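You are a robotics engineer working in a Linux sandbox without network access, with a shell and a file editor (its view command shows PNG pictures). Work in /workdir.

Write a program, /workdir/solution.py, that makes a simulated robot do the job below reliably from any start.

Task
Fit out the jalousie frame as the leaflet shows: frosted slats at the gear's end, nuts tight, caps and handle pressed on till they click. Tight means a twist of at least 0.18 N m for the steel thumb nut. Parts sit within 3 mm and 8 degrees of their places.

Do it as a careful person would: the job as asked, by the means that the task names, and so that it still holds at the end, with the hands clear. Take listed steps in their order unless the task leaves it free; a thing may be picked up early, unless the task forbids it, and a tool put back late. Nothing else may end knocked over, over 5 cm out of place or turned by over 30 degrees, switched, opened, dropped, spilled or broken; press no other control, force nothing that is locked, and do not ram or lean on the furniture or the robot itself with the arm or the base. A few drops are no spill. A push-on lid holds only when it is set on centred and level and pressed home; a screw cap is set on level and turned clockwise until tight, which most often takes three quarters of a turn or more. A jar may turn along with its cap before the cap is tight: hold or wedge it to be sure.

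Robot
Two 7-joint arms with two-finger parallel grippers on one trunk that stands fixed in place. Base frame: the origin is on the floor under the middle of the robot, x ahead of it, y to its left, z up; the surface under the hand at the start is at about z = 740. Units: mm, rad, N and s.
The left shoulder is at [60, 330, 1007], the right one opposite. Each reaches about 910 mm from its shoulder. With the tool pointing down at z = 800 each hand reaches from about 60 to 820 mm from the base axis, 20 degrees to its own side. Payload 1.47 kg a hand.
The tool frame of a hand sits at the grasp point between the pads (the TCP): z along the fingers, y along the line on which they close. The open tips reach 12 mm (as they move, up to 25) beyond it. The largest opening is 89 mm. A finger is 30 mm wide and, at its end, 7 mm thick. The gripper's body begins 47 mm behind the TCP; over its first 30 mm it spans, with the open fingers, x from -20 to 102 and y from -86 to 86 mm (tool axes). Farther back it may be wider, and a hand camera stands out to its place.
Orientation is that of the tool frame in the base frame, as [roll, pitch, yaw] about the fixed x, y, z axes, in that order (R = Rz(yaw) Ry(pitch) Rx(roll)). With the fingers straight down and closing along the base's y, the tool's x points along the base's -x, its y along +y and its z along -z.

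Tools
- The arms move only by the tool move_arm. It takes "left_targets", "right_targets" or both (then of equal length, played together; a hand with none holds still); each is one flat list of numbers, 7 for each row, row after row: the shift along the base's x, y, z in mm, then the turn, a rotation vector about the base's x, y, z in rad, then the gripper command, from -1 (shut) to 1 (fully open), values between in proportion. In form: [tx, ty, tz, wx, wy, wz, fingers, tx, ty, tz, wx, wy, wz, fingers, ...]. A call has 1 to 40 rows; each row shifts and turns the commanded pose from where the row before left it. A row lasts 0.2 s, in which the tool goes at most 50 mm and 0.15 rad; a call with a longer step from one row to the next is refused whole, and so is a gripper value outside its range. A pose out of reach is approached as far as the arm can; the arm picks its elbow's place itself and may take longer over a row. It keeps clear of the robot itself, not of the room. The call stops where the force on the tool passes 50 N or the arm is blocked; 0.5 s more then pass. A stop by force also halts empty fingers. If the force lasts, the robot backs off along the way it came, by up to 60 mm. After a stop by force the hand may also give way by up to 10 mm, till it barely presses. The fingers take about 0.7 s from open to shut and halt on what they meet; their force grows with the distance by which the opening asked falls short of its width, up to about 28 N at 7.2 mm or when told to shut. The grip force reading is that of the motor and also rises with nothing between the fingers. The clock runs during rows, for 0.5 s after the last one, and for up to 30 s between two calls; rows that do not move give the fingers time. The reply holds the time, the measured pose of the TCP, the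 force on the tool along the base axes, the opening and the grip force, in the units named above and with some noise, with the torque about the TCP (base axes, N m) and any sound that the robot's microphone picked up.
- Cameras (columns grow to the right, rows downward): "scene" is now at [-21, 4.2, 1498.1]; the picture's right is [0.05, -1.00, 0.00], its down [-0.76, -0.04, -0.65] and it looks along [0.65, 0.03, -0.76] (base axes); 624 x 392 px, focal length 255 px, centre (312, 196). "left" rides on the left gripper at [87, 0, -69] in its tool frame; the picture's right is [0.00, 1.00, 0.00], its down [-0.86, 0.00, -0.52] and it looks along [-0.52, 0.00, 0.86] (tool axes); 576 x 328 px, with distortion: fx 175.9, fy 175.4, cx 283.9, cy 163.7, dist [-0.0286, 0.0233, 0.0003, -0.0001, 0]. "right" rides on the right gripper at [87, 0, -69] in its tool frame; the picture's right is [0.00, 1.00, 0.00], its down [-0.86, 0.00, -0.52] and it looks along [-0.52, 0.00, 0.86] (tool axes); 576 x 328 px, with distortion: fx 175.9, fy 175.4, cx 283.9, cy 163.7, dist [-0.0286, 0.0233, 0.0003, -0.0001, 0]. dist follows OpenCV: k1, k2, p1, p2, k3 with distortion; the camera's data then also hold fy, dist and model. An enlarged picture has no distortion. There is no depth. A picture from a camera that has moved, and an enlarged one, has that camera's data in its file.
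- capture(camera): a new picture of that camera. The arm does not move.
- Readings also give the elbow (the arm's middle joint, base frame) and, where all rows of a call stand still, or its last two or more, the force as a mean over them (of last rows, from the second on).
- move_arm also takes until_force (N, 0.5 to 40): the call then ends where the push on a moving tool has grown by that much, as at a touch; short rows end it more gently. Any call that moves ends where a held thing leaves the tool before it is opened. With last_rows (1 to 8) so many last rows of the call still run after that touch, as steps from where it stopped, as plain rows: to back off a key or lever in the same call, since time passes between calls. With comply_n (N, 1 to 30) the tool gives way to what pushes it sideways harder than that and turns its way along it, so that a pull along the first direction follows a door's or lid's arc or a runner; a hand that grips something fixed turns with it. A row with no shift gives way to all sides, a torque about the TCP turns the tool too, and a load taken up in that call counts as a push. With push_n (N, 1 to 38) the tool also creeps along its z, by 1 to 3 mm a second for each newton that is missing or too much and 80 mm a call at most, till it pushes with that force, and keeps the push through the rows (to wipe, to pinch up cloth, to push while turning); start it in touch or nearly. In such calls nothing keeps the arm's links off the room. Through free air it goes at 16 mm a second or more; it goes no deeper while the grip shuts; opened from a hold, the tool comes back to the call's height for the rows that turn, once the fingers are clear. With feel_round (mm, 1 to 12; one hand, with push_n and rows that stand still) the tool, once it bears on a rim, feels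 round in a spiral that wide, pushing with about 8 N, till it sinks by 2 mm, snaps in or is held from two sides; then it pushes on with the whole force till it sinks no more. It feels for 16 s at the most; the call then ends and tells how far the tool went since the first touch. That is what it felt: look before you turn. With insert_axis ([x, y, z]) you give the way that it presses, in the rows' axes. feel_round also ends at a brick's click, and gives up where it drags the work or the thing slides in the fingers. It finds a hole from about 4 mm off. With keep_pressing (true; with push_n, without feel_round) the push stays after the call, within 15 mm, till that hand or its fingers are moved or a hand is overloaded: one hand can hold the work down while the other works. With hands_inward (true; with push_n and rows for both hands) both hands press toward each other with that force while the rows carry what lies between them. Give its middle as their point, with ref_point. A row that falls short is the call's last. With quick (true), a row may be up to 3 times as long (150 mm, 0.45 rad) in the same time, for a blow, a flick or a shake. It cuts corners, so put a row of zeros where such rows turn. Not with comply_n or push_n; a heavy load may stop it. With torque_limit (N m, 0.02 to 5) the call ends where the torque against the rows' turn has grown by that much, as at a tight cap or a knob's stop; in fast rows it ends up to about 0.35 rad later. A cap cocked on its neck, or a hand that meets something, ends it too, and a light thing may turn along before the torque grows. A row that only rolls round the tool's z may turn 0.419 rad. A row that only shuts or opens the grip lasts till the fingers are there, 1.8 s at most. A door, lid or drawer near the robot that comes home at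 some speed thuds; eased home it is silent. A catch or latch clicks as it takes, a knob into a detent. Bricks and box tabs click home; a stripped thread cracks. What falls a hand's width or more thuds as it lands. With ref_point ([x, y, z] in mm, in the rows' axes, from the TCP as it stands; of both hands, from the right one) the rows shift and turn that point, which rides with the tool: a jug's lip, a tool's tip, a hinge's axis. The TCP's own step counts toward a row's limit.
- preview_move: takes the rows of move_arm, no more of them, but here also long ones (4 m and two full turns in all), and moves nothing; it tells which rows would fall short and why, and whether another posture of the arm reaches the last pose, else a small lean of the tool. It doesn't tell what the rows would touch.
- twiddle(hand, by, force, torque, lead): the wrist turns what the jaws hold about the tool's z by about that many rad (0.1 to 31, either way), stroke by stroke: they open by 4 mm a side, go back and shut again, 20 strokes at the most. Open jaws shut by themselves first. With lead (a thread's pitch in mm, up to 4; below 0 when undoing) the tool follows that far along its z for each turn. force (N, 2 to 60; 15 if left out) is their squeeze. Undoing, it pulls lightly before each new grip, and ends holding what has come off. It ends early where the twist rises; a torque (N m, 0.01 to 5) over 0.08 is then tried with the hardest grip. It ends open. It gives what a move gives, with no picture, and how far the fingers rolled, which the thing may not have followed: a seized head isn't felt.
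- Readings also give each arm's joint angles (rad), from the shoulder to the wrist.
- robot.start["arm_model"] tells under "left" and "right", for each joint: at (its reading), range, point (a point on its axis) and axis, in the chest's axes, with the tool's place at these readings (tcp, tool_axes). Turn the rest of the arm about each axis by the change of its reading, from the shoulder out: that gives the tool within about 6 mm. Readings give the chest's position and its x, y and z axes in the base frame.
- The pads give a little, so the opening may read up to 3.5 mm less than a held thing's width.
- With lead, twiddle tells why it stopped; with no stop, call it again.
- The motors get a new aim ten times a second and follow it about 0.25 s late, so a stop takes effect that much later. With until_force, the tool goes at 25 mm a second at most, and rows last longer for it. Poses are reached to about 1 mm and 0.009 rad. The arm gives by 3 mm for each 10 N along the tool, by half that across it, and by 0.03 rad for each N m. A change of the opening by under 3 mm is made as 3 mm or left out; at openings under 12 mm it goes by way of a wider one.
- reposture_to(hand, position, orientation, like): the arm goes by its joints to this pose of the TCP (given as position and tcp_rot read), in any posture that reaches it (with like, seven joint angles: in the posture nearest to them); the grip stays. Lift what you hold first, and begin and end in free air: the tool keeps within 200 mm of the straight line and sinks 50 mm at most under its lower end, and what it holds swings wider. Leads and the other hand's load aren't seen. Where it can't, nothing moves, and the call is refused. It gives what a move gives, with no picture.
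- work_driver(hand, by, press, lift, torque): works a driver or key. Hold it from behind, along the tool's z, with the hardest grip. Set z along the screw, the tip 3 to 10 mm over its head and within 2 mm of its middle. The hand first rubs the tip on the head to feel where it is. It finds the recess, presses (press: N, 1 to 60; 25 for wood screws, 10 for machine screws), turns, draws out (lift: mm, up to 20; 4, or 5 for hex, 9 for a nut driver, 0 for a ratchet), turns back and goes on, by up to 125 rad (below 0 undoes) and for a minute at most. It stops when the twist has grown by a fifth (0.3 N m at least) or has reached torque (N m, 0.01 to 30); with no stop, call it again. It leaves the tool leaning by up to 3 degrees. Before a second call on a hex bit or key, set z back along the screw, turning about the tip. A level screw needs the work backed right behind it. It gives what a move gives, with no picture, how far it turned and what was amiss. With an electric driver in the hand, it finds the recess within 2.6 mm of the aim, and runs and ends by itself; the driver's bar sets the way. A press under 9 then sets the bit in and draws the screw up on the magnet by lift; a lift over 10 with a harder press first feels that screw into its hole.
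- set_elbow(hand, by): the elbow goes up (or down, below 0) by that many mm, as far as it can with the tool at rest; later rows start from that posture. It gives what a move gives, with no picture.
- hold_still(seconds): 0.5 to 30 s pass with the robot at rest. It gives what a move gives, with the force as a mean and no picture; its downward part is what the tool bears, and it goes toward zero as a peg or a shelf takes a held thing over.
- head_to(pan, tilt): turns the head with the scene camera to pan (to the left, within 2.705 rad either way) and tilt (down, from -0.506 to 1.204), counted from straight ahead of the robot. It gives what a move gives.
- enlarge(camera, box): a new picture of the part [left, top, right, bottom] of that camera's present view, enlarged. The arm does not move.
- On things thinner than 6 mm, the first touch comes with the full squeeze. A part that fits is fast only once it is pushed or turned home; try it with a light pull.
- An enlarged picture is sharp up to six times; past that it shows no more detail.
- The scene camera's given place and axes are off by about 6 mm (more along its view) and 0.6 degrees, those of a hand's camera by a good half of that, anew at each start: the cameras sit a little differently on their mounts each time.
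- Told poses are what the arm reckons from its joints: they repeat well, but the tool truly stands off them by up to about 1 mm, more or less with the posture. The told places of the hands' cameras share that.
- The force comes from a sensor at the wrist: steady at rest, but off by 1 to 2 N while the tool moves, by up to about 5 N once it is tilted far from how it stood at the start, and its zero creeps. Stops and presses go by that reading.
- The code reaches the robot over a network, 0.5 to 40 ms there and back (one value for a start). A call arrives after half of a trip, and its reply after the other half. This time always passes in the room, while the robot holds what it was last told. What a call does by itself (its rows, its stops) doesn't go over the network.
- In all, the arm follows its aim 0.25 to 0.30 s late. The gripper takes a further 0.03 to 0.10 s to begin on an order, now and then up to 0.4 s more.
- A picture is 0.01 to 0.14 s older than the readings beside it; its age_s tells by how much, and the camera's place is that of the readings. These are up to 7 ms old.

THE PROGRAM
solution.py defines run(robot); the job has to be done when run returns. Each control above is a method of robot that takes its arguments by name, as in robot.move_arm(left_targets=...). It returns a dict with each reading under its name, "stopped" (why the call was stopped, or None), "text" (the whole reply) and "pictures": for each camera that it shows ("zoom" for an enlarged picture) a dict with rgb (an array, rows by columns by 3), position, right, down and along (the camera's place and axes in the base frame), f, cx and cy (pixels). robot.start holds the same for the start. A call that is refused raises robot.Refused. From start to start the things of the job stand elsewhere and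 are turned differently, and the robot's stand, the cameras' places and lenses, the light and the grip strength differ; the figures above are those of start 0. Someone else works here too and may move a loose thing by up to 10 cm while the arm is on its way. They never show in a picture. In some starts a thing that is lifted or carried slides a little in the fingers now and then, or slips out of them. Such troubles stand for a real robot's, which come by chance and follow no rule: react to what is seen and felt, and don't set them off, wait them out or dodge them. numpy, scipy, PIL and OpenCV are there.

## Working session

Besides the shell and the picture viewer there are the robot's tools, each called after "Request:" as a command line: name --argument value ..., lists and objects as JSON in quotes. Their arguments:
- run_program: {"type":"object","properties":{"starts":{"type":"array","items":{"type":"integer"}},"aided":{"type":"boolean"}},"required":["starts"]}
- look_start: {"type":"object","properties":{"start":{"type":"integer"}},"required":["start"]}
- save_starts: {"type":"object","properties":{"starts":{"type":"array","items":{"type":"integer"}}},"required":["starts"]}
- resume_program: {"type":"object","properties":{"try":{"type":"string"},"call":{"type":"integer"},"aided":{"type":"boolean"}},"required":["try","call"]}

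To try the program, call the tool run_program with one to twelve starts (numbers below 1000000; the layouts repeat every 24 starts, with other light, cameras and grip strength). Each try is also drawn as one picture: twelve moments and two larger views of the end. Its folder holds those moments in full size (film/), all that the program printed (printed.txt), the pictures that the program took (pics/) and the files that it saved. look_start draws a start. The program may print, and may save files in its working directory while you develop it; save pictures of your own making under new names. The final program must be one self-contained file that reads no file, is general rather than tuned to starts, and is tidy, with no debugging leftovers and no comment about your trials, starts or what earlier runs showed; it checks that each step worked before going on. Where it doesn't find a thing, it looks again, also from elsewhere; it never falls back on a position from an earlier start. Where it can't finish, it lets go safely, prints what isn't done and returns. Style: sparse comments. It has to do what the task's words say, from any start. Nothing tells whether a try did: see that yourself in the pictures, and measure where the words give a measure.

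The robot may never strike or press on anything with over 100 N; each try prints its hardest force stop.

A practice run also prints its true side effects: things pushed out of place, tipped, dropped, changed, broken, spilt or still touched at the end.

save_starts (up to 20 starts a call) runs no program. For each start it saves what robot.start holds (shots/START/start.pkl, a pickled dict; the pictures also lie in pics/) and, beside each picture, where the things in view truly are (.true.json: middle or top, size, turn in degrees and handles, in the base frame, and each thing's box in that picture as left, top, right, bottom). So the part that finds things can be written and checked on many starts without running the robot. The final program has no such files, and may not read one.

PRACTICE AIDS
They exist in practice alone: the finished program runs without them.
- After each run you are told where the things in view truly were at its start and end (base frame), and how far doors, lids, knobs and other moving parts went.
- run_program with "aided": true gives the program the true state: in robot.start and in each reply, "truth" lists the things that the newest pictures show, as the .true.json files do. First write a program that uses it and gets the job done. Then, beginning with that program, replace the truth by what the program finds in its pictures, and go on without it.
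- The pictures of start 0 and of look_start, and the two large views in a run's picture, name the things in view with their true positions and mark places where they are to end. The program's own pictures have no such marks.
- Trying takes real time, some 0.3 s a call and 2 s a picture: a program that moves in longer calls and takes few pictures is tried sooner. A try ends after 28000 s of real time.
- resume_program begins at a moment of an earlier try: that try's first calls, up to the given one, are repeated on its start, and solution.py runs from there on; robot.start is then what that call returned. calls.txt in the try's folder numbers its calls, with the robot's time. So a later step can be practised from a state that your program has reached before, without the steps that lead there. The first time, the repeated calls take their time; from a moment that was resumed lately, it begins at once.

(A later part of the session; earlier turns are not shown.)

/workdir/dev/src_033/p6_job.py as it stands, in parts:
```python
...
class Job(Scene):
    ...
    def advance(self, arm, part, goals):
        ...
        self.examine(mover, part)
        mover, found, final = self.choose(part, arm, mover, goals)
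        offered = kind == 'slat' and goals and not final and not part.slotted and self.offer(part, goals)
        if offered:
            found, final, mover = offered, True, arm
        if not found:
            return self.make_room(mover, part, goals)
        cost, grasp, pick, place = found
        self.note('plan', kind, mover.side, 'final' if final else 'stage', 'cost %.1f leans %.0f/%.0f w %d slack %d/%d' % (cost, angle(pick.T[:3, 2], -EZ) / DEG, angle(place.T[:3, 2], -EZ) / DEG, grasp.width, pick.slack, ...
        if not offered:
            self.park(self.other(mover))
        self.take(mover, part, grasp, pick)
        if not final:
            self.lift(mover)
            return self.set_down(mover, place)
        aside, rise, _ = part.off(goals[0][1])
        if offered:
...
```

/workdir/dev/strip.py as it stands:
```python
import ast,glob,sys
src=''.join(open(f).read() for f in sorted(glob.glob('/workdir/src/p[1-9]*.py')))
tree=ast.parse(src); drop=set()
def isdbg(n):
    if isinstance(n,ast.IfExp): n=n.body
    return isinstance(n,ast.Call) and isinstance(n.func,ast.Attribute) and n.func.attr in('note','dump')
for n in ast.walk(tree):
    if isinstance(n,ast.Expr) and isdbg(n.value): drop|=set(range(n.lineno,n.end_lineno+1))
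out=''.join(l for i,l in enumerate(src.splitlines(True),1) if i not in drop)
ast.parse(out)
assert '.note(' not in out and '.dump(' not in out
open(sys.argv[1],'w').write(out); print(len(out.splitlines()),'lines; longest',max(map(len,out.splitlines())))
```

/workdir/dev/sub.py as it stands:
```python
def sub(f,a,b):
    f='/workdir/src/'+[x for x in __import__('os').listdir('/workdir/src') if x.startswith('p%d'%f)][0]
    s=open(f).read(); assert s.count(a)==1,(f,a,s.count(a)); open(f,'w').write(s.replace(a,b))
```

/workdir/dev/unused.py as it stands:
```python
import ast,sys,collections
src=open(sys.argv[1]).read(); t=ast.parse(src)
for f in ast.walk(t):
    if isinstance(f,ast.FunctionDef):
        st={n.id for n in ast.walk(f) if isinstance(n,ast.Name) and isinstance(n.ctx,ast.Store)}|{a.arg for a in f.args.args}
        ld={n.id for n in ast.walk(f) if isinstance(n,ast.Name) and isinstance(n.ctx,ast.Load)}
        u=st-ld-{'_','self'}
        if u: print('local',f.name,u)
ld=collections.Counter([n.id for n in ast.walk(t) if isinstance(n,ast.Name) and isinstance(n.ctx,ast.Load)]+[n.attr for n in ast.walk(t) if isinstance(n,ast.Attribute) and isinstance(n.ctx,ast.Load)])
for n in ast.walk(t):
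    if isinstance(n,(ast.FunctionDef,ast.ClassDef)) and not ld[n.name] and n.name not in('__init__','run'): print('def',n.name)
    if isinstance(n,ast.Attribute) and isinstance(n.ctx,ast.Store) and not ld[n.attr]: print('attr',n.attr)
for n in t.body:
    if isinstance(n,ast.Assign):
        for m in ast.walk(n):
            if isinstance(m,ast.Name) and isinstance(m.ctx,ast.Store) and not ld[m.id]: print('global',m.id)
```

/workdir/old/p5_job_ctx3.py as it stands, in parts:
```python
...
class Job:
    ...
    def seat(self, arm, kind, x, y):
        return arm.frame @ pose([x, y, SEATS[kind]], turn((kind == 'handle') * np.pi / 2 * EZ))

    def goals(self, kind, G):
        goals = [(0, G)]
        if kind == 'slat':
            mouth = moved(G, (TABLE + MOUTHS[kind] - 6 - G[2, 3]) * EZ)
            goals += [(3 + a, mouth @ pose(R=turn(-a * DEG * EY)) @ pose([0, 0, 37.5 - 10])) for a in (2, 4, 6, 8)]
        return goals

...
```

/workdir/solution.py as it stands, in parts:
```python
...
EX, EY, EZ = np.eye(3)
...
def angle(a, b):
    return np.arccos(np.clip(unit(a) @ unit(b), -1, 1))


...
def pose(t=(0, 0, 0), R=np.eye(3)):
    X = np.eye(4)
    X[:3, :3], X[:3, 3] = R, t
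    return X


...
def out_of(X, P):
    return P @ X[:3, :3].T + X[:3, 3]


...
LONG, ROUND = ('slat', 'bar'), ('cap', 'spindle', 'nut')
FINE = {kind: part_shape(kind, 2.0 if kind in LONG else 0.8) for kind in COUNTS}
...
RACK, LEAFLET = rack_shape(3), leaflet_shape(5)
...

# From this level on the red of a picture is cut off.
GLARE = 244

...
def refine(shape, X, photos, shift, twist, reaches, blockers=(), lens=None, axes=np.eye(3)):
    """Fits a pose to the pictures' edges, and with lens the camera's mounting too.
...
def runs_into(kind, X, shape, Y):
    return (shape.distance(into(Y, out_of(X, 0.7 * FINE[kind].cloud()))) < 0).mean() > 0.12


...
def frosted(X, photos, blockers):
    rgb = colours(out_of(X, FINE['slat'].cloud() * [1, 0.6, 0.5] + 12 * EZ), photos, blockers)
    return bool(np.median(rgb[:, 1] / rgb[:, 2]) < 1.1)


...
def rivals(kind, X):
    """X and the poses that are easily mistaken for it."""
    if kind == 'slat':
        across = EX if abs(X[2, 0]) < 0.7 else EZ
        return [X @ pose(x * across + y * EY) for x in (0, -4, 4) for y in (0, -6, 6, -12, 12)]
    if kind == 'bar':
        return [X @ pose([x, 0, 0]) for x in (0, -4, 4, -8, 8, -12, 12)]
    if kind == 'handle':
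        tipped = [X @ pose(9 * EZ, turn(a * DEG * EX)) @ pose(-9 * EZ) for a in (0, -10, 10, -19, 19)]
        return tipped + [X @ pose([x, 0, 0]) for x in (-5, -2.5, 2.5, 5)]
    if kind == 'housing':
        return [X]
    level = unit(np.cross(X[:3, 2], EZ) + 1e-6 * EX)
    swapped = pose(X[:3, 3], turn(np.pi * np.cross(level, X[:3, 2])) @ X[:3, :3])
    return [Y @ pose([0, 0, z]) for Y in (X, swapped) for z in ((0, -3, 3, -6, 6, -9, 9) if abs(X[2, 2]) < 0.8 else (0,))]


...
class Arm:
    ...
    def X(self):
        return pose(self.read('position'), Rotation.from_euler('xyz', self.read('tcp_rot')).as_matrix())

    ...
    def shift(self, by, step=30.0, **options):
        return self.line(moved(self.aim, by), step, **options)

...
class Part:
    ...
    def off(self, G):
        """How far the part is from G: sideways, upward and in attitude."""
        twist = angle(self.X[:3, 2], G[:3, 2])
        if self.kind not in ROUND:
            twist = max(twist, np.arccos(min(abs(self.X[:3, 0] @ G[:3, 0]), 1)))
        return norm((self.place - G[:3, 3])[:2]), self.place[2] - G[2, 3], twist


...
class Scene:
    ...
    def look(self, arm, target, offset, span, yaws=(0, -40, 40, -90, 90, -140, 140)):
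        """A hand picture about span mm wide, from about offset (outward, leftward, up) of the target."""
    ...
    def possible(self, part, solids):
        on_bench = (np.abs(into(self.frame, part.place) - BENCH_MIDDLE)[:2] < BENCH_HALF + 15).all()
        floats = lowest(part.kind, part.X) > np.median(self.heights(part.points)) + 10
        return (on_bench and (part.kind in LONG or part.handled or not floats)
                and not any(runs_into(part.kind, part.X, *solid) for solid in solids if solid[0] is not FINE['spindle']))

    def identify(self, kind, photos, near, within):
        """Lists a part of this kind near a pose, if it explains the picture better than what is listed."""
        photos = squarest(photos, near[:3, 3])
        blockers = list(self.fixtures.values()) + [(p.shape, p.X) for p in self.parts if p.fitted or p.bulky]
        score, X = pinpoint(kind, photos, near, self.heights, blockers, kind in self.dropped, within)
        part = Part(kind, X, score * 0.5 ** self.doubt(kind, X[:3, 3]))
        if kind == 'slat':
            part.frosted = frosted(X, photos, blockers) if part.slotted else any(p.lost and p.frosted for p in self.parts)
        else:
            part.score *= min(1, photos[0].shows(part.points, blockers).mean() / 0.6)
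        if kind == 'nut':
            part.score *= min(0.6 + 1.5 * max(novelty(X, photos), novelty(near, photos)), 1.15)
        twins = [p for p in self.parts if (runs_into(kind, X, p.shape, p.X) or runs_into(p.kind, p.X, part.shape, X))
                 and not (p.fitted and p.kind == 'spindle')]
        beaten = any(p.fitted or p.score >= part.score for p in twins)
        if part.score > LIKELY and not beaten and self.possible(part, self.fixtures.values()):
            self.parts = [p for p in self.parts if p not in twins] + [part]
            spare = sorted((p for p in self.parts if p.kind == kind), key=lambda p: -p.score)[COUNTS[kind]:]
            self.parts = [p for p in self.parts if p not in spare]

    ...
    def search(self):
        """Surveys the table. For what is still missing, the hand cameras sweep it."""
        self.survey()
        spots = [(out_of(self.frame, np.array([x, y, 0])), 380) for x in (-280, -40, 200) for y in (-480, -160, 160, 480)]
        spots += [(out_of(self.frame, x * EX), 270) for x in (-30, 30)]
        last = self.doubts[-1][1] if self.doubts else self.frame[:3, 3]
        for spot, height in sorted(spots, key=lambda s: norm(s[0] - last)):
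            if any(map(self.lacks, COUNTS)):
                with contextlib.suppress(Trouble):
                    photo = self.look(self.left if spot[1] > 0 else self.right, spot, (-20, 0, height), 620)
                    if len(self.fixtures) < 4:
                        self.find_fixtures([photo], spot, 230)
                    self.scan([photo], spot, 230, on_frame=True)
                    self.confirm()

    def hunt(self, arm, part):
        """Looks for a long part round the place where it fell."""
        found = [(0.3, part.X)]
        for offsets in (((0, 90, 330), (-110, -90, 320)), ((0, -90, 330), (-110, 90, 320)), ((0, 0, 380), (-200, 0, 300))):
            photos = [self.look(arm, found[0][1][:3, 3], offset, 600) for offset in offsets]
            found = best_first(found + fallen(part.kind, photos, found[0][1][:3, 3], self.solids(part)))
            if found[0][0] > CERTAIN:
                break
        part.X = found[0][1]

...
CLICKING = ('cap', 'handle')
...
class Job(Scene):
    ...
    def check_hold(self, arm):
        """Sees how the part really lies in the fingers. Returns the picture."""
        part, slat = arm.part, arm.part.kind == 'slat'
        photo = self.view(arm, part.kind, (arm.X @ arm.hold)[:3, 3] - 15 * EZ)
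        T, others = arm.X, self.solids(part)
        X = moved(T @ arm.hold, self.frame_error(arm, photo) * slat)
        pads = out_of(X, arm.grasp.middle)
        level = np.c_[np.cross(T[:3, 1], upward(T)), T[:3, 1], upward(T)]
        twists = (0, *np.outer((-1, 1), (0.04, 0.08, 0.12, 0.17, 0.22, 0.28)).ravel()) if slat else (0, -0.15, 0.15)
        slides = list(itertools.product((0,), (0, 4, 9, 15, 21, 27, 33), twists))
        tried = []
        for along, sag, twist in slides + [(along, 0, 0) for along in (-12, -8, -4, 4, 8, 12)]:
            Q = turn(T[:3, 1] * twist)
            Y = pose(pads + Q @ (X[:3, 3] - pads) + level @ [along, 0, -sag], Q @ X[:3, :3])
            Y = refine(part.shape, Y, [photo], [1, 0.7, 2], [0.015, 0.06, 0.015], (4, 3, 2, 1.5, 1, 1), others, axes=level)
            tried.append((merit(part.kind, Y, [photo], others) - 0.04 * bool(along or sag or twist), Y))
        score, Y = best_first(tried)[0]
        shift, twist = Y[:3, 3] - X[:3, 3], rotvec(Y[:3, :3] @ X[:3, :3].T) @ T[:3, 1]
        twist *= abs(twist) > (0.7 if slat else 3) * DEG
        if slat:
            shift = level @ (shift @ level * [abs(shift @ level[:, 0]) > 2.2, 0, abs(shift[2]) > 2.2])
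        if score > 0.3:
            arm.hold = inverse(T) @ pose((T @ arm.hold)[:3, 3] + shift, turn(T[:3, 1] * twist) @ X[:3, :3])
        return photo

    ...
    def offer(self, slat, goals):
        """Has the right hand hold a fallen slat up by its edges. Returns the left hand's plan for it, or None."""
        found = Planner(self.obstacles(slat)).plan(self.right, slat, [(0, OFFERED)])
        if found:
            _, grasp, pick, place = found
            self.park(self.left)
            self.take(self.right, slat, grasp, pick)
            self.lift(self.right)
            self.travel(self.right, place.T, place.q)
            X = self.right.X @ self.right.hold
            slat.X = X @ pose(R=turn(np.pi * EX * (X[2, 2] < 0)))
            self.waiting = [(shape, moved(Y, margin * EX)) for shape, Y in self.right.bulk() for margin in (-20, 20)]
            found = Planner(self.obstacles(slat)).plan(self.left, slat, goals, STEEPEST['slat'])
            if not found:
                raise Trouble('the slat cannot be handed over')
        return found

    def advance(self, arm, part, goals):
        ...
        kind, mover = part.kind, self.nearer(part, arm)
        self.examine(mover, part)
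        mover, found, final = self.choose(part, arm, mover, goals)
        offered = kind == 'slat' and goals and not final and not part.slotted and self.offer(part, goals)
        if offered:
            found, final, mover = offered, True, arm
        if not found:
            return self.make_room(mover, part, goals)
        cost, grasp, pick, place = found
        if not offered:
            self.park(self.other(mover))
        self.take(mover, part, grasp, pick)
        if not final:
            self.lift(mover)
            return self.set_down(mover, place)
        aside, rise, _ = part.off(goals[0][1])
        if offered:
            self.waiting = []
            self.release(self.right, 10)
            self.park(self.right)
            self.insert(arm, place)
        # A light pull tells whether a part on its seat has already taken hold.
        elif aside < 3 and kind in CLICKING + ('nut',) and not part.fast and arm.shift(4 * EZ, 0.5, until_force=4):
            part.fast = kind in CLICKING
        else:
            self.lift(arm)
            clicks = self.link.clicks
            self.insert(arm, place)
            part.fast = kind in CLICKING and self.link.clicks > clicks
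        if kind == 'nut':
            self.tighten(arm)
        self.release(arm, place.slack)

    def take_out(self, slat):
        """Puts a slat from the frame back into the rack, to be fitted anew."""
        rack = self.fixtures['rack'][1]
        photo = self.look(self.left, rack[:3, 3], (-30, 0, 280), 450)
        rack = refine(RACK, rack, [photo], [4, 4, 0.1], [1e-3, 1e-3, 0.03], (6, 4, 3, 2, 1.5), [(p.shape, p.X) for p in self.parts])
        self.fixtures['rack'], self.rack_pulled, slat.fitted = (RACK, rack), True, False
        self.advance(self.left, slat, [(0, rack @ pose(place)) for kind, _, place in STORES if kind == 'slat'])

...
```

```bash
cd /workdir && cat > /tmp/e5.py <<'E'
from sub import sub
sub(2, """    return [Y @ pose([0, 0, z]) for Y in (X, swapped) for z in ((0, -3, 3, -6, 6, -9, 9) if abs(X[2, 2]) < 0.8 else (0,))]
""", """    slides = (0, -3, 3, -6, 6, -9, 9) if abs(X[2, 2]) < 0.8 else (0,)
    return [Y @ pose(slide * EZ) for Y in (X, swapped) for slide in slides]
""")
sub(5, """        return (on_bench and (part.kind in LONG or part.handled or not floats)
                and not any(runs_into(part.kind, part.X, *solid) for solid in solids if solid[0] is not FINE['spindle']))
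""", """        clashes = any(runs_into(part.kind, part.X, shape, X) for shape, X in solids if shape is not FINE['spindle'])
        return on_bench and not clashes and (part.kind in LONG or part.handled or not floats)
""")
sub(5, """            part.frosted = frosted(X, photos, blockers) if part.slotted else any(p.lost and p.frosted for p in self.parts)
""", """            frosted_lost = any(p.lost and p.frosted for p in self.parts)
            part.frosted = frosted(X, photos, blockers) if part.slotted else frosted_lost
""")
sub(5, """        spots = [(out_of(self.frame, np.array([x, y, 0])), 380) for x in (-280, -40, 200) for y in (-480, -160, 160, 480)]
""", """        spots = [(out_of(self.frame, x * EX + y * EY), 380) for x in (-280, -40, 200) for y in (-480, -160, 160, 480)]
""")
sub(5, """        for offsets in (((0, 90, 330), (-110, -90, 320)), ((0, -90, 330), (-110, 90, 320)), ((0, 0, 380), (-200, 0, 300))):
""", """        pairs = [((0, side, 330), (-110, -side, 320)) for side in (90, -90)] + [((0, 0, 380), (-200, 0, 300))]
        for offsets in pairs:
""")
sub(6, """            Y = refine(part.shape, Y, [photo], [1, 0.7, 2], [0.015, 0.06, 0.015], (4, 3, 2, 1.5, 1, 1), others, axes=level)
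""", """            Y = refine(part.shape, Y, [photo], [1, 0.7, 2], [0.015, 0.06, 0.015], (4, 3, 2, 1.5, 1, 1), others,
                       axes=level)
""")
sub(6, """        rack = self.fixtures['rack'][1]
        photo = self.look(self.left, rack[:3, 3], (-30, 0, 280), 450)
        rack = refine(RACK, rack, [photo], [4, 4, 0.1], [1e-3, 1e-3, 0.03], (6, 4, 3, 2, 1.5), [(p.shape, p.X) for p in self.parts])
""", """        rack, parts = self.fixtures['rack'][1], [(part.shape, part.X) for part in self.parts]
        photo = self.look(self.left, rack[:3, 3], (-30, 0, 280), 450)
        rack = refine(RACK, rack, [photo], [4, 4, 0.1], [1e-3, 1e-3, 0.03], (6, 4, 3, 2, 1.5), parts)
""")
sub(6, "        cost, grasp, pick, place = found\n", "        _, grasp, pick, place = found\n")
sub(6, "% (cost, angle(pick", "% (found[0], angle(pick")
sub(6, """        aside, rise, _ = part.off(goals[0][1])
""", """        may_hold = kind in CLICKING + ('nut',) and not part.fast and part.off(goals[0][1])[0] < 3
""")
sub(6, """        # A light pull tells whether a part on its seat has already taken hold.
        elif aside < 3 and kind in CLICKING + ('nut',) and not part.fast and arm.shift(4 * EZ, 0.5, until_force=4):
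            part.fast = kind in CLICKING
""", """        elif may_hold and arm.shift(4 * EZ, 0.5, until_force=4):
            # It resists a light pull, so it has already taken hold on its seat.
            part.fast = kind in CLICKING
""")
sub(2, "# From this level on the red of a picture is cut off.\n", "# Above this level the red of a picture is burnt out.\n")
E
PYTHONPATH=dev python3 /tmp/e5.py; python3 dev/strip.py solution.py; python3 dev/unused.py solution.py; awk 'length>120{print FILENAME":"FNR": "length}' solution.py; python3 -c "import runpy; runpy.run_path('solution.py')" && sed -n '1875,1905p;1985,2015p' solution.py; grep -n "open(\|import \|truth" solution.py
```

```text
2013 lines; longest 120
        self.examine(mover, part)
        mover, found, final = self.choose(part, arm, mover, goals)
        offered = kind == 'slat' and goals and not final and not part.slotted and self.offer(part, goals)
        if offered:
            found, final, mover = offered, True, arm
        if not found:
            return self.make_room(mover, part, goals)
        _, grasp, pick, place = found
        if not offered:
            self.park(self.other(mover))
        self.take(mover, part, grasp, pick)
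        if not final:
            self.lift(mover)
            return self.set_down(mover, place)
        may_hold = kind in CLICKING + ('nut',) and not part.fast and part.off(goals[0][1])[0] < 3
        if offered:
            self.waiting = []
            self.release(self.right, 10)
            self.park(self.right)
            self.insert(arm, place)
        elif may_hold and arm.shift(4 * EZ, 0.5, until_force=4):
            # It resists a light pull, so it has already taken hold on its seat.
            part.fast = kind in CLICKING
        else:
            self.lift(arm)
            clicks = self.link.clicks
            self.insert(arm, place)
            part.fast = kind in CLICKING and self.link.clicks > clicks
        if kind == 'nut':
            self.tighten(arm)
        self.release(arm, place.slack)
            print(f'Trying again: {trouble}.')
            busy.misses += 1
            self.recover()
            if busy.misses % 2 == 0 or busy not in self.parts:
                self.search()

    def open_seats(self):
        return [seat for seat in self.seats if not (seat.part and seat.part.fitted)]


def run(robot):
    job = Job(robot)
    try:
        job.get_bearings()
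        job.search()
        while job.open_seats():
            seat = job.open_seats()[0]
            seat.steps += 1
            if seat.steps > PATIENCE:
                raise Trouble(f'the {seat.kind} could not be fitted')
            job.work_on(seat)
        print('The jalousie is fitted out.')
    except Trouble as trouble:
        print(f'Stopped: {trouble}. Not done: {", ".join(seat.kind for seat in job.open_seats())}.')
    with contextlib.suppress(Trouble):
        job.recover()
    for arm in job.arms:
        with contextlib.suppress(Trouble):
            job.park(arm)
6:import contextlib
7:import functools
8:import itertools
10:import cv2
11:import numpy as np
12:from scipy.spatial.transform import Rotation
```

Request:
run_program --starts '[20,21,22,23,264,275]'

```text
start 20: the program ran to its end; ended at 1726 s after 879 calls; force stops 0; side effects: none; picture: runs/034_start20/film.png
truly, at the start (base frame, mm): frosted glass slat middle [576.0, 525.0, 789.0], turned -83.0 degrees; frosted glass slat middle [675.0, 537.0, 789.0], turned -83.0 degrees; green glass slat middle [526.0, 519.0, 789.0], turned -83.0 degrees; green glass slat middle [625.0, 531.0, 789.0], turned -83.0 degrees; link bar middle [685.0, -117.0, 760.0], turned -90.0 degrees; link bar middle [685.0, -169.0, 760.0], turned -90.0 degrees; worm spindle middle [531.0, -97.0, 749.0], turned 175.0 degrees; gear housing middle [895.0, -157.0, 753.0], turned 34.0 degrees; keeper cap middle [607.0, -220.0, 758.0], turned -90.0 degrees; keeper cap middle [565.0, -220.0, 758.0], turned -90.0 degrees; keeper cap middle [614.0, -372.0, 749.0], turned 49.0 degrees; keeper cap middle [468.0, -273.0, 749.0], turned 89.0 degrees; steel thumb nut middle [650.0, -220.0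, 765.0], turned -90.0 degrees; steel thumb nut middle [708.0, -373.0, 751.0], turned -111.0 degrees; tee handle middle [902.0, -327.0, 750.0], turned -34.0 degrees; slat holder middle [601.0, 528.0, 761.0], turned -83.0 degrees
truly, at the end (base frame, mm): frosted glass slat middle [565.0, 174.0, 792.0], turned 90.0 degrees; frosted glass slat middle [625.0, 174.0, 791.0], turned 90.0 degrees; green glass slat middle [744.0, 175.0, 791.0], turned -90.0 degrees; green glass slat middle [685.0, 174.0, 791.0], turned 90.0 degrees; link bar middle [656.0, 30.0, 784.0], turned -90.0 degrees; link bar middle [655.0, 320.0, 784.0], turned 90.0 degrees; worm spindle middle [571.0, -25.0, 776.0], turned 15.0 degrees; gear housing middle [570.0, -25.0, 773.0], turned -90.0 degrees; keeper cap middle [745.0, 320.0, 798.0], turned 15.0 degrees; keeper cap middle [565.0, 320.0, 798.0], turned -30.0 degrees; keeper cap middle [565.0, 30.0, 798.0], turned 154.0 degrees; keeper cap middle [745.0, 30.0, 798.0], turned 133.0 degrees; steel thumb nut middle [610.0, -25.0, 781.0], turned -154.0 degrees; steel thumb nut middle [530.0, -25.0, 781.0], turned 147.0 degrees; tee handle middle [571.0, -25.0, 806.0], turned -88.0 degrees; slat holder middle [599.0, 528.0, 761.0], turned -83.0 degrees
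The jalousie is fitted out.

start 21: the program ran to its end; ended at 1460 s after 668 calls; force stops 0; side effects: none; picture: runs/034_start21/film.png
truly, at the start (base frame, mm): frosted glass slat middle [758.0, 419.0, 789.0], turned -80.0 degrees; frosted glass slat middle [857.0, 437.0, 789.0], turned -80.0 degrees; green glass slat middle [709.0, 411.0, 789.0], turned -80.0 degrees; green glass slat middle [808.0, 428.0, 789.0], turned -80.0 degrees; link bar middle [760.0, -226.0, 760.0], turned -90.0 degrees; link bar middle [760.0, -278.0, 760.0], turned -90.0 degrees; worm spindle middle [689.0, -128.0, 768.0], turned -173.0 degrees; gear housing middle [455.0, -463.0, 753.0], turned -85.0 degrees; keeper cap middle [674.0, -312.0, 758.0], turned 112.0 degrees; keeper cap middle [591.0, -319.0, 749.0], turned -27.0 degrees; keeper cap middle [660.0, -362.0, 758.0], turned -39.0 degrees; keeper cap middle [367.0, -379.0, 749.0], turned 129.0 degrees; steel thumb nut middle [725.0, -329.0, 765.0], turned -90.0 degrees; steel thumb nut middle [539.0, -361.0, 751.0], turned -101.0 degrees; tee handle middle [770.0, -418.0, 751.0], turned -157.0 degrees
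truly, at the end (base frame, mm): frosted glass slat middle [564.0, 74.0, 791.0], turned 90.0 degrees; frosted glass slat middle [821.0, 431.0, 789.0], turned -80.0 degrees; green glass slat middle [673.0, 403.0, 789.0], turned -80.0 degrees; green glass slat middle [772.0, 422.0, 789.0], turned -80.0 degrees; link bar middle [760.0, -226.0, 760.0], turned -90.0 degrees; link bar middle [760.0, -278.0, 760.0], turned -90.0 degrees; worm spindle middle [689.0, -128.0, 768.0], turned -173.0 degrees; gear housing middle [455.0, -463.0, 753.0], turned -85.0 degrees; keeper cap middle [674.0, -312.0, 758.0], turned 112.0 degrees; keeper cap middle [591.0, -319.0, 749.0], turned -27.0 degrees; keeper cap middle [660.0, -362.0, 758.0], turned -39.0 degrees; keeper cap middle [367.0, -379.0, 749.0], turned 129.0 degrees; steel thumb nut middle [725.0, -329.0, 765.0], turned -90.0 degrees; steel thumb nut middle [539.0, -361.0, 751.0], turned -101.0 degrees; tee handle middle [770.0, -418.0, 751.0], turned -157.0 degrees
Trying again: a slat is out of reach.
Trying again: a slat is out of reach.
Trying again: a slat is out of reach.
Trying again: a slat is out of reach.
Trying again: a slat is out of reach.
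Trying again: a slat is out of reach.
Trying again: a slat is out of reach.
Trying again: a slat is out of reach.
Trying again: a slat is out of reach.
Trying again: a slat is out of reach.
Trying again: a slat is out of reach.
Trying again: a slat is out of reach.
Trying again: a slat is out of reach.
Trying again: a slat is out of reach.
Trying again: a slat is out of reach.
Trying again: a slat is out of reach.
Trying again: a slat is out of reach.
Trying again: a slat is out of reach.
Trying again: a slat is out of reach.
Trying again: a slat is out of reach.
Trying again: a slat is out of reach.
Trying again: a slat is out of reach.
Trying again: a slat is out of reach.
Stopped: the slat could not be fitted. Not done: slat, slat, slat, bar, bar, cap, cap, cap, cap, spindle, housing, nut, nut, handle.

start 22: the program ran to its end; ended at 1863 s after 844 calls; force stops 0; side effects: none; picture: runs/034_start22/film.png
truly, at the start (base frame, mm): frosted glass slat middle [556.0, 299.0, 789.0], turned -106.0 degrees; frosted glass slat middle [652.0, 272.0, 789.0], turned -106.0 degrees; green glass slat middle [508.0, 313.0, 789.0], turned -106.0 degrees; green glass slat middle [604.0, 286.0, 789.0], turned -106.0 degrees; link bar middle [685.0, -317.0, 760.0], turned -90.0 degrees; link bar middle [685.0, -369.0, 760.0], turned -90.0 degrees; worm spindle middle [738.0, -247.0, 768.0], turned -118.0 degrees; gear housing middle [397.0, -525.0, 753.0], turned -5.0 degrees; keeper cap middle [607.0, -420.0, 758.0], turned -90.0 degrees; keeper cap middle [499.0, -326.0, 749.0], turned -65.0 degrees; keeper cap middle [726.0, -545.0, 749.0], turned 80.0 degrees; keeper cap middle [552.0, -491.0, 758.0], turned 94.0 degrees; steel thumb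 nut middle [665.0, -430.0, 760.0], turned 53.0 degrees; steel thumb nut middle [826.0, -514.0, 751.0], turned -1.0 degrees; tee handle middle [890.0, -527.0, 750.0], turned 115.0 degrees; slat holder middle [580.0, 292.0, 761.0], turned -106.0 degrees
truly, at the end (base frame, mm): frosted glass slat middle [625.0, -26.0, 792.0], turned 90.0 degrees; frosted glass slat middle [565.0, -26.0, 791.0], turned 90.0 degrees; green glass slat middle [744.0, -25.0, 791.0], turned 90.0 degrees; green glass slat middle [685.0, -24.0, 791.0], turned -90.0 degrees; link bar middle [656.0, -170.0, 784.0], turned -90.0 degrees; link bar middle [655.0, 120.0, 784.0], turned 90.0 degrees; worm spindle middle [570.0, -225.0, 776.0], turned -133.0 degrees; gear housing middle [570.0, -225.0, 773.0], turned -89.0 degrees; keeper cap middle [565.0, 120.0, 798.0], turned -135.0 degrees; keeper cap middle [745.0, -170.0, 798.0], turned -5.0 degrees; keeper cap middle [745.0, 120.0, 798.0], turned 155.0 degrees; keeper cap middle [565.0, -170.0, 798.0], turned -161.0 degrees; steel thumb nut middle [610.0, -225.0, 781.0], turned -79.0 degrees; steel thumb nut middle [530.0, -225.0, 781.0], turned 159.0 degrees; tee handle middle [570.0, -225.0, 806.0], turned 89.0 degrees
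Trying again: the handle is not where it was.
The jalousie is fitted out.

start 23: the program ran to its end; ended at 1699 s after 843 calls; force stops 0; side effects: none; picture: runs/034_start23/film.png
truly, at the start (base frame, mm): frosted glass slat middle [628.0, 433.0, 789.0], turned -93.0 degrees; frosted glass slat middle [728.0, 427.0, 789.0], turned -93.0 degrees; green glass slat middle [578.0, 436.0, 789.0], turned -93.0 degrees; green glass slat middle [678.0, 430.0, 789.0], turned -93.0 degrees; link bar middle [639.0, -197.0, 760.0], turned -90.0 degrees; link bar middle [639.0, -249.0, 760.0], turned -90.0 degrees; worm spindle middle [772.0, -141.0, 768.0], turned -168.0 degrees; gear housing middle [917.0, -290.0, 753.0], turned 142.0 degrees; keeper cap middle [561.0, -299.0, 758.0], turned -90.0 degrees; keeper cap middle [511.0, -262.0, 758.0], turned 3.0 degrees; keeper cap middle [475.0, -361.0, 749.0], turned -46.0 degrees; keeper cap middle [415.0, -317.0, 749.0], turned -167.0 degrees; steel thumb nut middle [617.0, -304.0, 760.0], turned 65.0 degrees; steel thumb nut middle [604.0, -349.0, 765.0], turned -90.0 degrees; tee handle middle [706.0, -347.0, 759.0], turned 99.0 degrees; slat holder middle [653.0, 431.0, 761.0], turned -93.0 degrees
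truly, at the end (base frame, mm): frosted glass slat middle [565.0, 74.0, 792.0], turned 90.0 degrees; frosted glass slat middle [625.0, 74.0, 791.0], turned 90.0 degrees; green glass slat middle [745.0, 75.0, 791.0], turned -90.0 degrees; green glass slat middle [686.0, 74.0, 791.0], turned 90.0 degrees; link bar middle [655.0, -70.0, 784.0], turned -90.0 degrees; link bar middle [654.0, 219.0, 784.0], turned 90.0 degrees; worm spindle middle [570.0, -125.0, 776.0], turned -145.0 degrees; gear housing middle [571.0, -125.0, 773.0], turned 89.0 degrees; keeper cap middle [565.0, 220.0, 798.0], turned -6.0 degrees; keeper cap middle [745.0, 220.0, 798.0], turned 32.0 degrees; keeper cap middle [745.0, -70.0, 798.0], turned -30.0 degrees; keeper cap middle [565.0, -70.0, 798.0], turned -92.0 degrees; steel thumb nut middle [530.0, -125.0, 781.0], turned 94.0 degrees; steel thumb nut middle [610.0, -125.0, 781.0], turned -20.0 degrees; tee handle middle [570.0, -125.0, 806.0], turned 90.0 degrees
Trying again: the cap has slipped.
Trying again: the spindle has slipped.
The jalousie is fitted out.

start 264: the program ran to its end; ended at 1946 s after 909 calls; force stops 1, the hardest at 50 N; side effects: none; picture: runs/034_start264/film.png
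truly, at the start (base frame, mm): frosted glass slat middle [623.0, 419.0, 789.0], turned -91.0 degrees; frosted glass slat middle [723.0, 416.0, 789.0], turned -91.0 degrees; green glass slat middle [573.0, 420.0, 789.0], turned -91.0 degrees; green glass slat middle [673.0, 418.0, 789.0], turned -91.0 degrees; link bar middle [625.0, -187.0, 760.0], turned -86.0 degrees; link bar middle [629.0, -239.0, 760.0], turned -86.0 degrees; worm spindle middle [726.0, -412.0, 768.0], turned -57.0 degrees; gear housing middle [794.0, -238.0, 758.0], turned -139.0 degrees; keeper cap middle [555.0, -296.0, 758.0], turned -86.0 degrees; keeper cap middle [513.0, -299.0, 758.0], turned -86.0 degrees; keeper cap middle [651.0, -465.0, 749.0], turned 167.0 degrees; keeper cap middle [487.0, -453.0, 749.0], turned -136.0 degrees; steel thumb nut middle [598.0, -293.0, 765.0], turned -86.0 degrees; steel thumb nut middle [695.0, -326.0, 760.0], turned -20.0 degrees; tee handle middle [894.0, -311.0, 750.0], turned 169.0 degrees; slat holder middle [648.0, 418.0, 761.0], turned -91.0 degrees
truly, at the end (base frame, mm): frosted glass slat middle [565.0, 74.0, 792.0], turned 90.0 degrees; frosted glass slat middle [624.0, 74.0, 791.0], turned 90.0 degrees; green glass slat middle [744.0, 74.0, 791.0], turned 90.0 degrees; green glass slat middle [684.0, 75.0, 791.0], turned 90.0 degrees; link bar middle [655.0, -70.0, 784.0], turned -90.0 degrees; link bar middle [654.0, 220.0, 784.0], turned 90.0 degrees; worm spindle middle [570.0, -125.0, 776.0], turned -17.0 degrees; gear housing middle [571.0, -125.0, 773.0], turned -90.0 degrees; keeper cap middle [745.0, 220.0, 798.0], turned -25.0 degrees; keeper cap middle [565.0, 220.0, 798.0], turned 115.0 degrees; keeper cap middle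 [745.0, -70.0, 798.0], turned -163.0 degrees; keeper cap middle [565.0, -70.0, 798.0], turned -16.0 degrees; steel thumb nut middle [610.0, -125.0, 781.0], turned -91.0 degrees; steel thumb nut middle [530.0, -125.0, 781.0], turned -86.0 degrees; tee handle middle [570.0, -125.0, 806.0], turned 90.0 degrees
Trying again: the bar has slipped.
Trying again: the cap has slipped.
Trying again: the cap is not where it was.
Trying again: the cap was missed.
The jalousie is fitted out.

start 275: the program ran to its end; ended at 963 s after 475 calls; force stops 0; side effects: none; picture: runs/034_start275/film.png
truly, at the start (base frame, mm): frosted glass slat middle [607.0, 386.0, 789.0], turned -71.0 degrees; frosted glass slat middle [702.0, 419.0, 789.0], turned -71.0 degrees; green glass slat middle [560.0, 370.0, 789.0], turned -71.0 degrees; green glass slat middle [654.0, 403.0, 789.0], turned -71.0 degrees; link bar middle [680.0, -201.0, 760.0], turned -85.0 degrees; link bar middle [684.0, -253.0, 760.0], turned -85.0 degrees; worm spindle middle [884.0, -432.0, 768.0], turned -123.0 degrees; gear housing middle [698.0, -490.0, 753.0], turned 36.0 degrees; keeper cap middle [611.0, -311.0, 758.0], turned -85.0 degrees; keeper cap middle [471.0, -200.0, 749.0], turned 110.0 degrees; keeper cap middle [622.0, -366.0, 758.0], turned -133.0 degrees; keeper cap middle [411.0, -303.0, 749.0], turned -156.0 degrees; steel thumb nut middle [654.0, -307.0, 765.0], turned -85.0 degrees; steel thumb nut middle [658.0, -357.0, 765.0], turned -85.0 degrees; tee handle middle [716.0, -366.0, 759.0], turned -4.0 degrees
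truly, at the end (base frame, mm): frosted glass slat middle [564.0, 75.0, 791.0], turned -90.0 degrees; frosted glass slat middle [624.0, 75.0, 791.0], turned -90.0 degrees; green glass slat middle [725.0, 97.0, 784.0], turned -90.0 degrees; green glass slat middle [685.0, 75.0, 791.0], turned -90.0 degrees; link bar middle [680.0, -201.0, 760.0], turned -85.0 degrees; link bar middle [684.0, -253.0, 760.0], turned -85.0 degrees; worm spindle middle [884.0, -432.0, 768.0], turned -123.0 degrees; gear housing middle [698.0, -490.0, 753.0], turned 36.0 degrees; keeper cap middle [611.0, -311.0, 758.0], turned -85.0 degrees; keeper cap middle [471.0, -200.0, 749.0], turned 110.0 degrees; keeper cap middle [622.0, -366.0, 758.0], turned -133.0 degrees; keeper cap middle [411.0, -303.0, 749.0], turned -156.0 degrees; steel thumb nut middle [654.0, -307.0, 765.0], turned -85.0 degrees; steel thumb nut middle [658.0, -357.0, 765.0], turned -85.0 degrees; tee handle middle [716.0, -366.0, 759.0], turned -4.0 degrees
Trying again: the slat does not go in.
Trying again: the slat is not where it was.
Trying again: the slat was missed.
Trying again: the slat was missed.
Stopped: the slat is nowhere to be seen. Not done: slat, bar, bar, cap, cap, cap, cap, spindle, housing, nut, nut, handle.
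```

```bash
cd /workdir; ls runs/034_start275; sed -n '130,300p' runs/034_start275/calls.txt | awk '{printf "%s:%s:%s  ",$1,$2,substr($4,1,5)}'; echo; grep -i "stop" runs/034_start264/calls.txt runs/034_start264/printed.txt | head; ls runs/034_start275/pics | grep png | tr '\n' ' '
```

```text
calls.txt
film
film.png
pics
printed.txt
solution.py
130:281.7:hold_  131:281.8:enlar  132:283.6:move_  133:284.6:move_  134:288.1:move_  135:289.7:move_  136:291.7:move_  137:292.7:hold_  138:294.1:move_  139:295.1:move_  140:296.9:repos  141:297.9:move_  142:298.9:hold_  143:298.9:enlar  144:305.3:enlar  145:306.7:move_  146:308.4:move_  147:313.9:move_  148:331.1:move_  149:333.1:move_  150:350.3:move_  151:353.3:move_  152:354.4:move_  153:355.5:hold_  154:355.5:enlar  155:361.7:enlar  156:363.2:move_  157:364.8:move_  158:366.6:move_  159:379.7:move_  160:381.5:move_  161:398.7:move_  162:401.7:move_  163:402.7:move_  164:403.7:hold_  165:403.7:enlar  166:409.7:enlar  167:412.0:move_  168:417.1:move_  169:418.9:move_  170:436.1:move_  171:438.0:move_  172:449.0:move_  173:451.9:move_  174:453.2:move_  175:454.6:move_  176:455.8:move_  177:457.0:move_  178:458.0:hold_  179:458.0:enlar  180:460.1:move_  181:462.4:repos  182:463.4:hold_  183:463.4:enlar  184:465.5:repos  185:466.5:hold_  186:466.5:enlar  187:479.6:repos  188:480.7:hold_  189:480.7:enlar  190:480.7:enlar  191:480.8:enlar  192:480.8:enlar  193:480.8:enlar  194:480.9:enlar  195:480.9:enlar  196:480.9:enlar  197:481.0:enlar  198:481.0:enlar  199:481.1:enlar  200:481.1:enlar  201:490.3:enlar  202:490.4:enlar  203:513.2:repos  204:514.2:hold_  205:514.2:enlar  206:516.2:repos  207:517.2:hold_  208:517.2:enlar  209:523.9:repos  210:524.9:hold_  211:525.0:enlar  212:526.8:move_  213:528.0:move_  214:531.5:move_  215:533.1:move_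  216:535.1:move_  217:536.1:hold_  218:537.5:move_  219:538.5:move_  220:539.9:repos  221:540.6:move_  222:541.7:hold_  223:541.7:enlar  224:548.0:enlar  225:549.4:move_  226:556.8:move_  227:558.2:move_  228:559.4:move_  229:560.6:move_  230:561.6:hold_  231:561.6:enlar  232:563.7:move_  233:566.4:repos  234:567.5:hold_  235:567.5:enlar  236:569.4:repos  237:570.4:hold_  238:570.5:enlar  239:586.4:move_  240:589.2:repos  241:590.2:move_  242:591.2:hold_  243:591.2:enlar  244:593.1:move_  245:594.3:move_  246:598.2:move_  247:599.6:move_  248:601.0:move_  249:603.2:move_  250:604.8:move_  251:607.0:repos  252:608.1:hold_  253:608.1:enlar  254:610.1:repos  255:611.1:hold_  256:611.1:enlar  257:625.8:repos  258:626.8:hold_  259:626.9:enlar  260:628.7:move_  261:629.9:move_  262:634.5:move_  263:635.8:move_  264:637.2:move_  265:639.6:move_  266:642.0:repos  267:643.0:hold_  268:643.0:enlar  269:643.0:enlar  270:643.1:enlar  271:643.1:enlar  272:643.1:enlar  273:643.2:enlar  274:643.2:enlar  275:643.2:enlar  276:643.3:enlar  277:643.3:enlar  278:643.4:enlar  279:643.4:enlar  280:643.5:enlar  281:643.5:enlar  282:655.0:move_  283:658.0:repos  284:659.0:hold_  285:659.0:enlar  286:662.4:repos  287:663.4:hold_  288:663.4:enlar  289:668.2:repos  290:670.4:repos  291:671.4:hold_  292:671.4:enlar  293:674.8:repos  294:676.7:repos  295:677.7:hold_  296:677.8:enlar  297:683.1:repos  298:686.1:repos  299:687.1:hold_  300:687.1:enlar  
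000_left.png 000_right.png 000_scene.png 005_zoom.png 009_zoom.png 013_zoom.png 017_zoom.png 021_zoom.png 025_zoom.png 030_zoom.png 034_zoom.png 038_zoom.png 042_zoom.png 046_zoom.png 049_zoom.png 050_zoom.png 051_zoom.png 052_zoom.png 053_zoom.png 054_zoom.png 055_zoom.png 056_zoom.png 057_zoom.png 058_zoom.png 059_zoom.png 060_zoom.png 061_zoom.png 063_zoom.png 067_zoom.png 071_zoom.png 077_zoom.png 081_zoom.png 085_zoom.png 098_zoom.png 099_zoom.png 108_zoom.png 112_zoom.png 116_zoom.png 121_zoom.png 135_zoom.png 136_zoom.png 144_zoom.png 148_zoom.png 151_zoom.png 155_zoom.png 168_zoom.png 169_zoom.png 182_zoom.png 183_zoom.png 195_zoom.png 196_zoom.png 210_zoom.png 215_zoom.png 218_zoom.png 221_zoom.png 222_zoom.png 223_zoom.png 224_zoom.png 225_zoom.png 226_zoom.png 227_zoom.png 228_zoom.png 229_zoom.png 230_zoom.png 231_zoom.png 232_zoom.png 233_zoom.png 235_zoom.png 238_zoom.png 242_zoom.png 245_zoom.png 257_zoom.png 258_zoom.png 266_zoom.png 270_zoom.png 273_zoom.png 279_zoom.png 289_zoom.png 292_zoom.png 296_zoom.png 305_zoom.png 306_zoom.png 307_zoom.png 308_zoom.png 309_zoom.png 310_zoom.png 311_zoom.png 312_zoom.png 313_zoom.png 314_zoom.png 315_zoom.png 316_zoom.png 317_zoom.png 318_zoom.png 323_zoom.png 326_zoom.png 330_zoom.png 334_zoom.png 338_zoom.png 343_zoom.png 347_zoom.png 351_zoom.png 355_zoom.png 359_zoom.png 364_zoom.png 368_zoom.png 372_zoom.png 376_zoom.png 379_zoom.png 380_zoom.png 381_zoom.png 382_zoom.png 383_zoom.png 384_zoom.png 385_zoom.png 386_zoom.png 387_zoom.png 388_zoom.png 389_zoom.png 390_zoom.png 391_zoom.png 392_zoom.png 395_zoom.png 399_zoom.png 403_zoom.png 407_zoom.png 411_zoom.png 415_zoom.png 419_zoom.png 424_zoom.png 428_zoom.png 432_zoom.png 436_zoom.png 440_zoom.png 444_zoom.png 448_zoom.png 452_zoom.png 453_zoom.png 454_zoom.png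 455_zoom.png 456_zoom.png 457_zoom.png 458_zoom.png 459_zoom.png 460_zoom.png 461_zoom.png 462_zoom.png 463_zoom.png 464_zoom.png 465_zoom.png 468_zoom.png 471_zoom.png 475_zoom.png 479_zoom.png 483_zoom.png 488_zoom.png 492_zoom.png 496_zoom.png 499_zoom.png 503_zoom.png 506_zoom.png 510_zoom.png 515_zoom.png 519_zoom.png 
```

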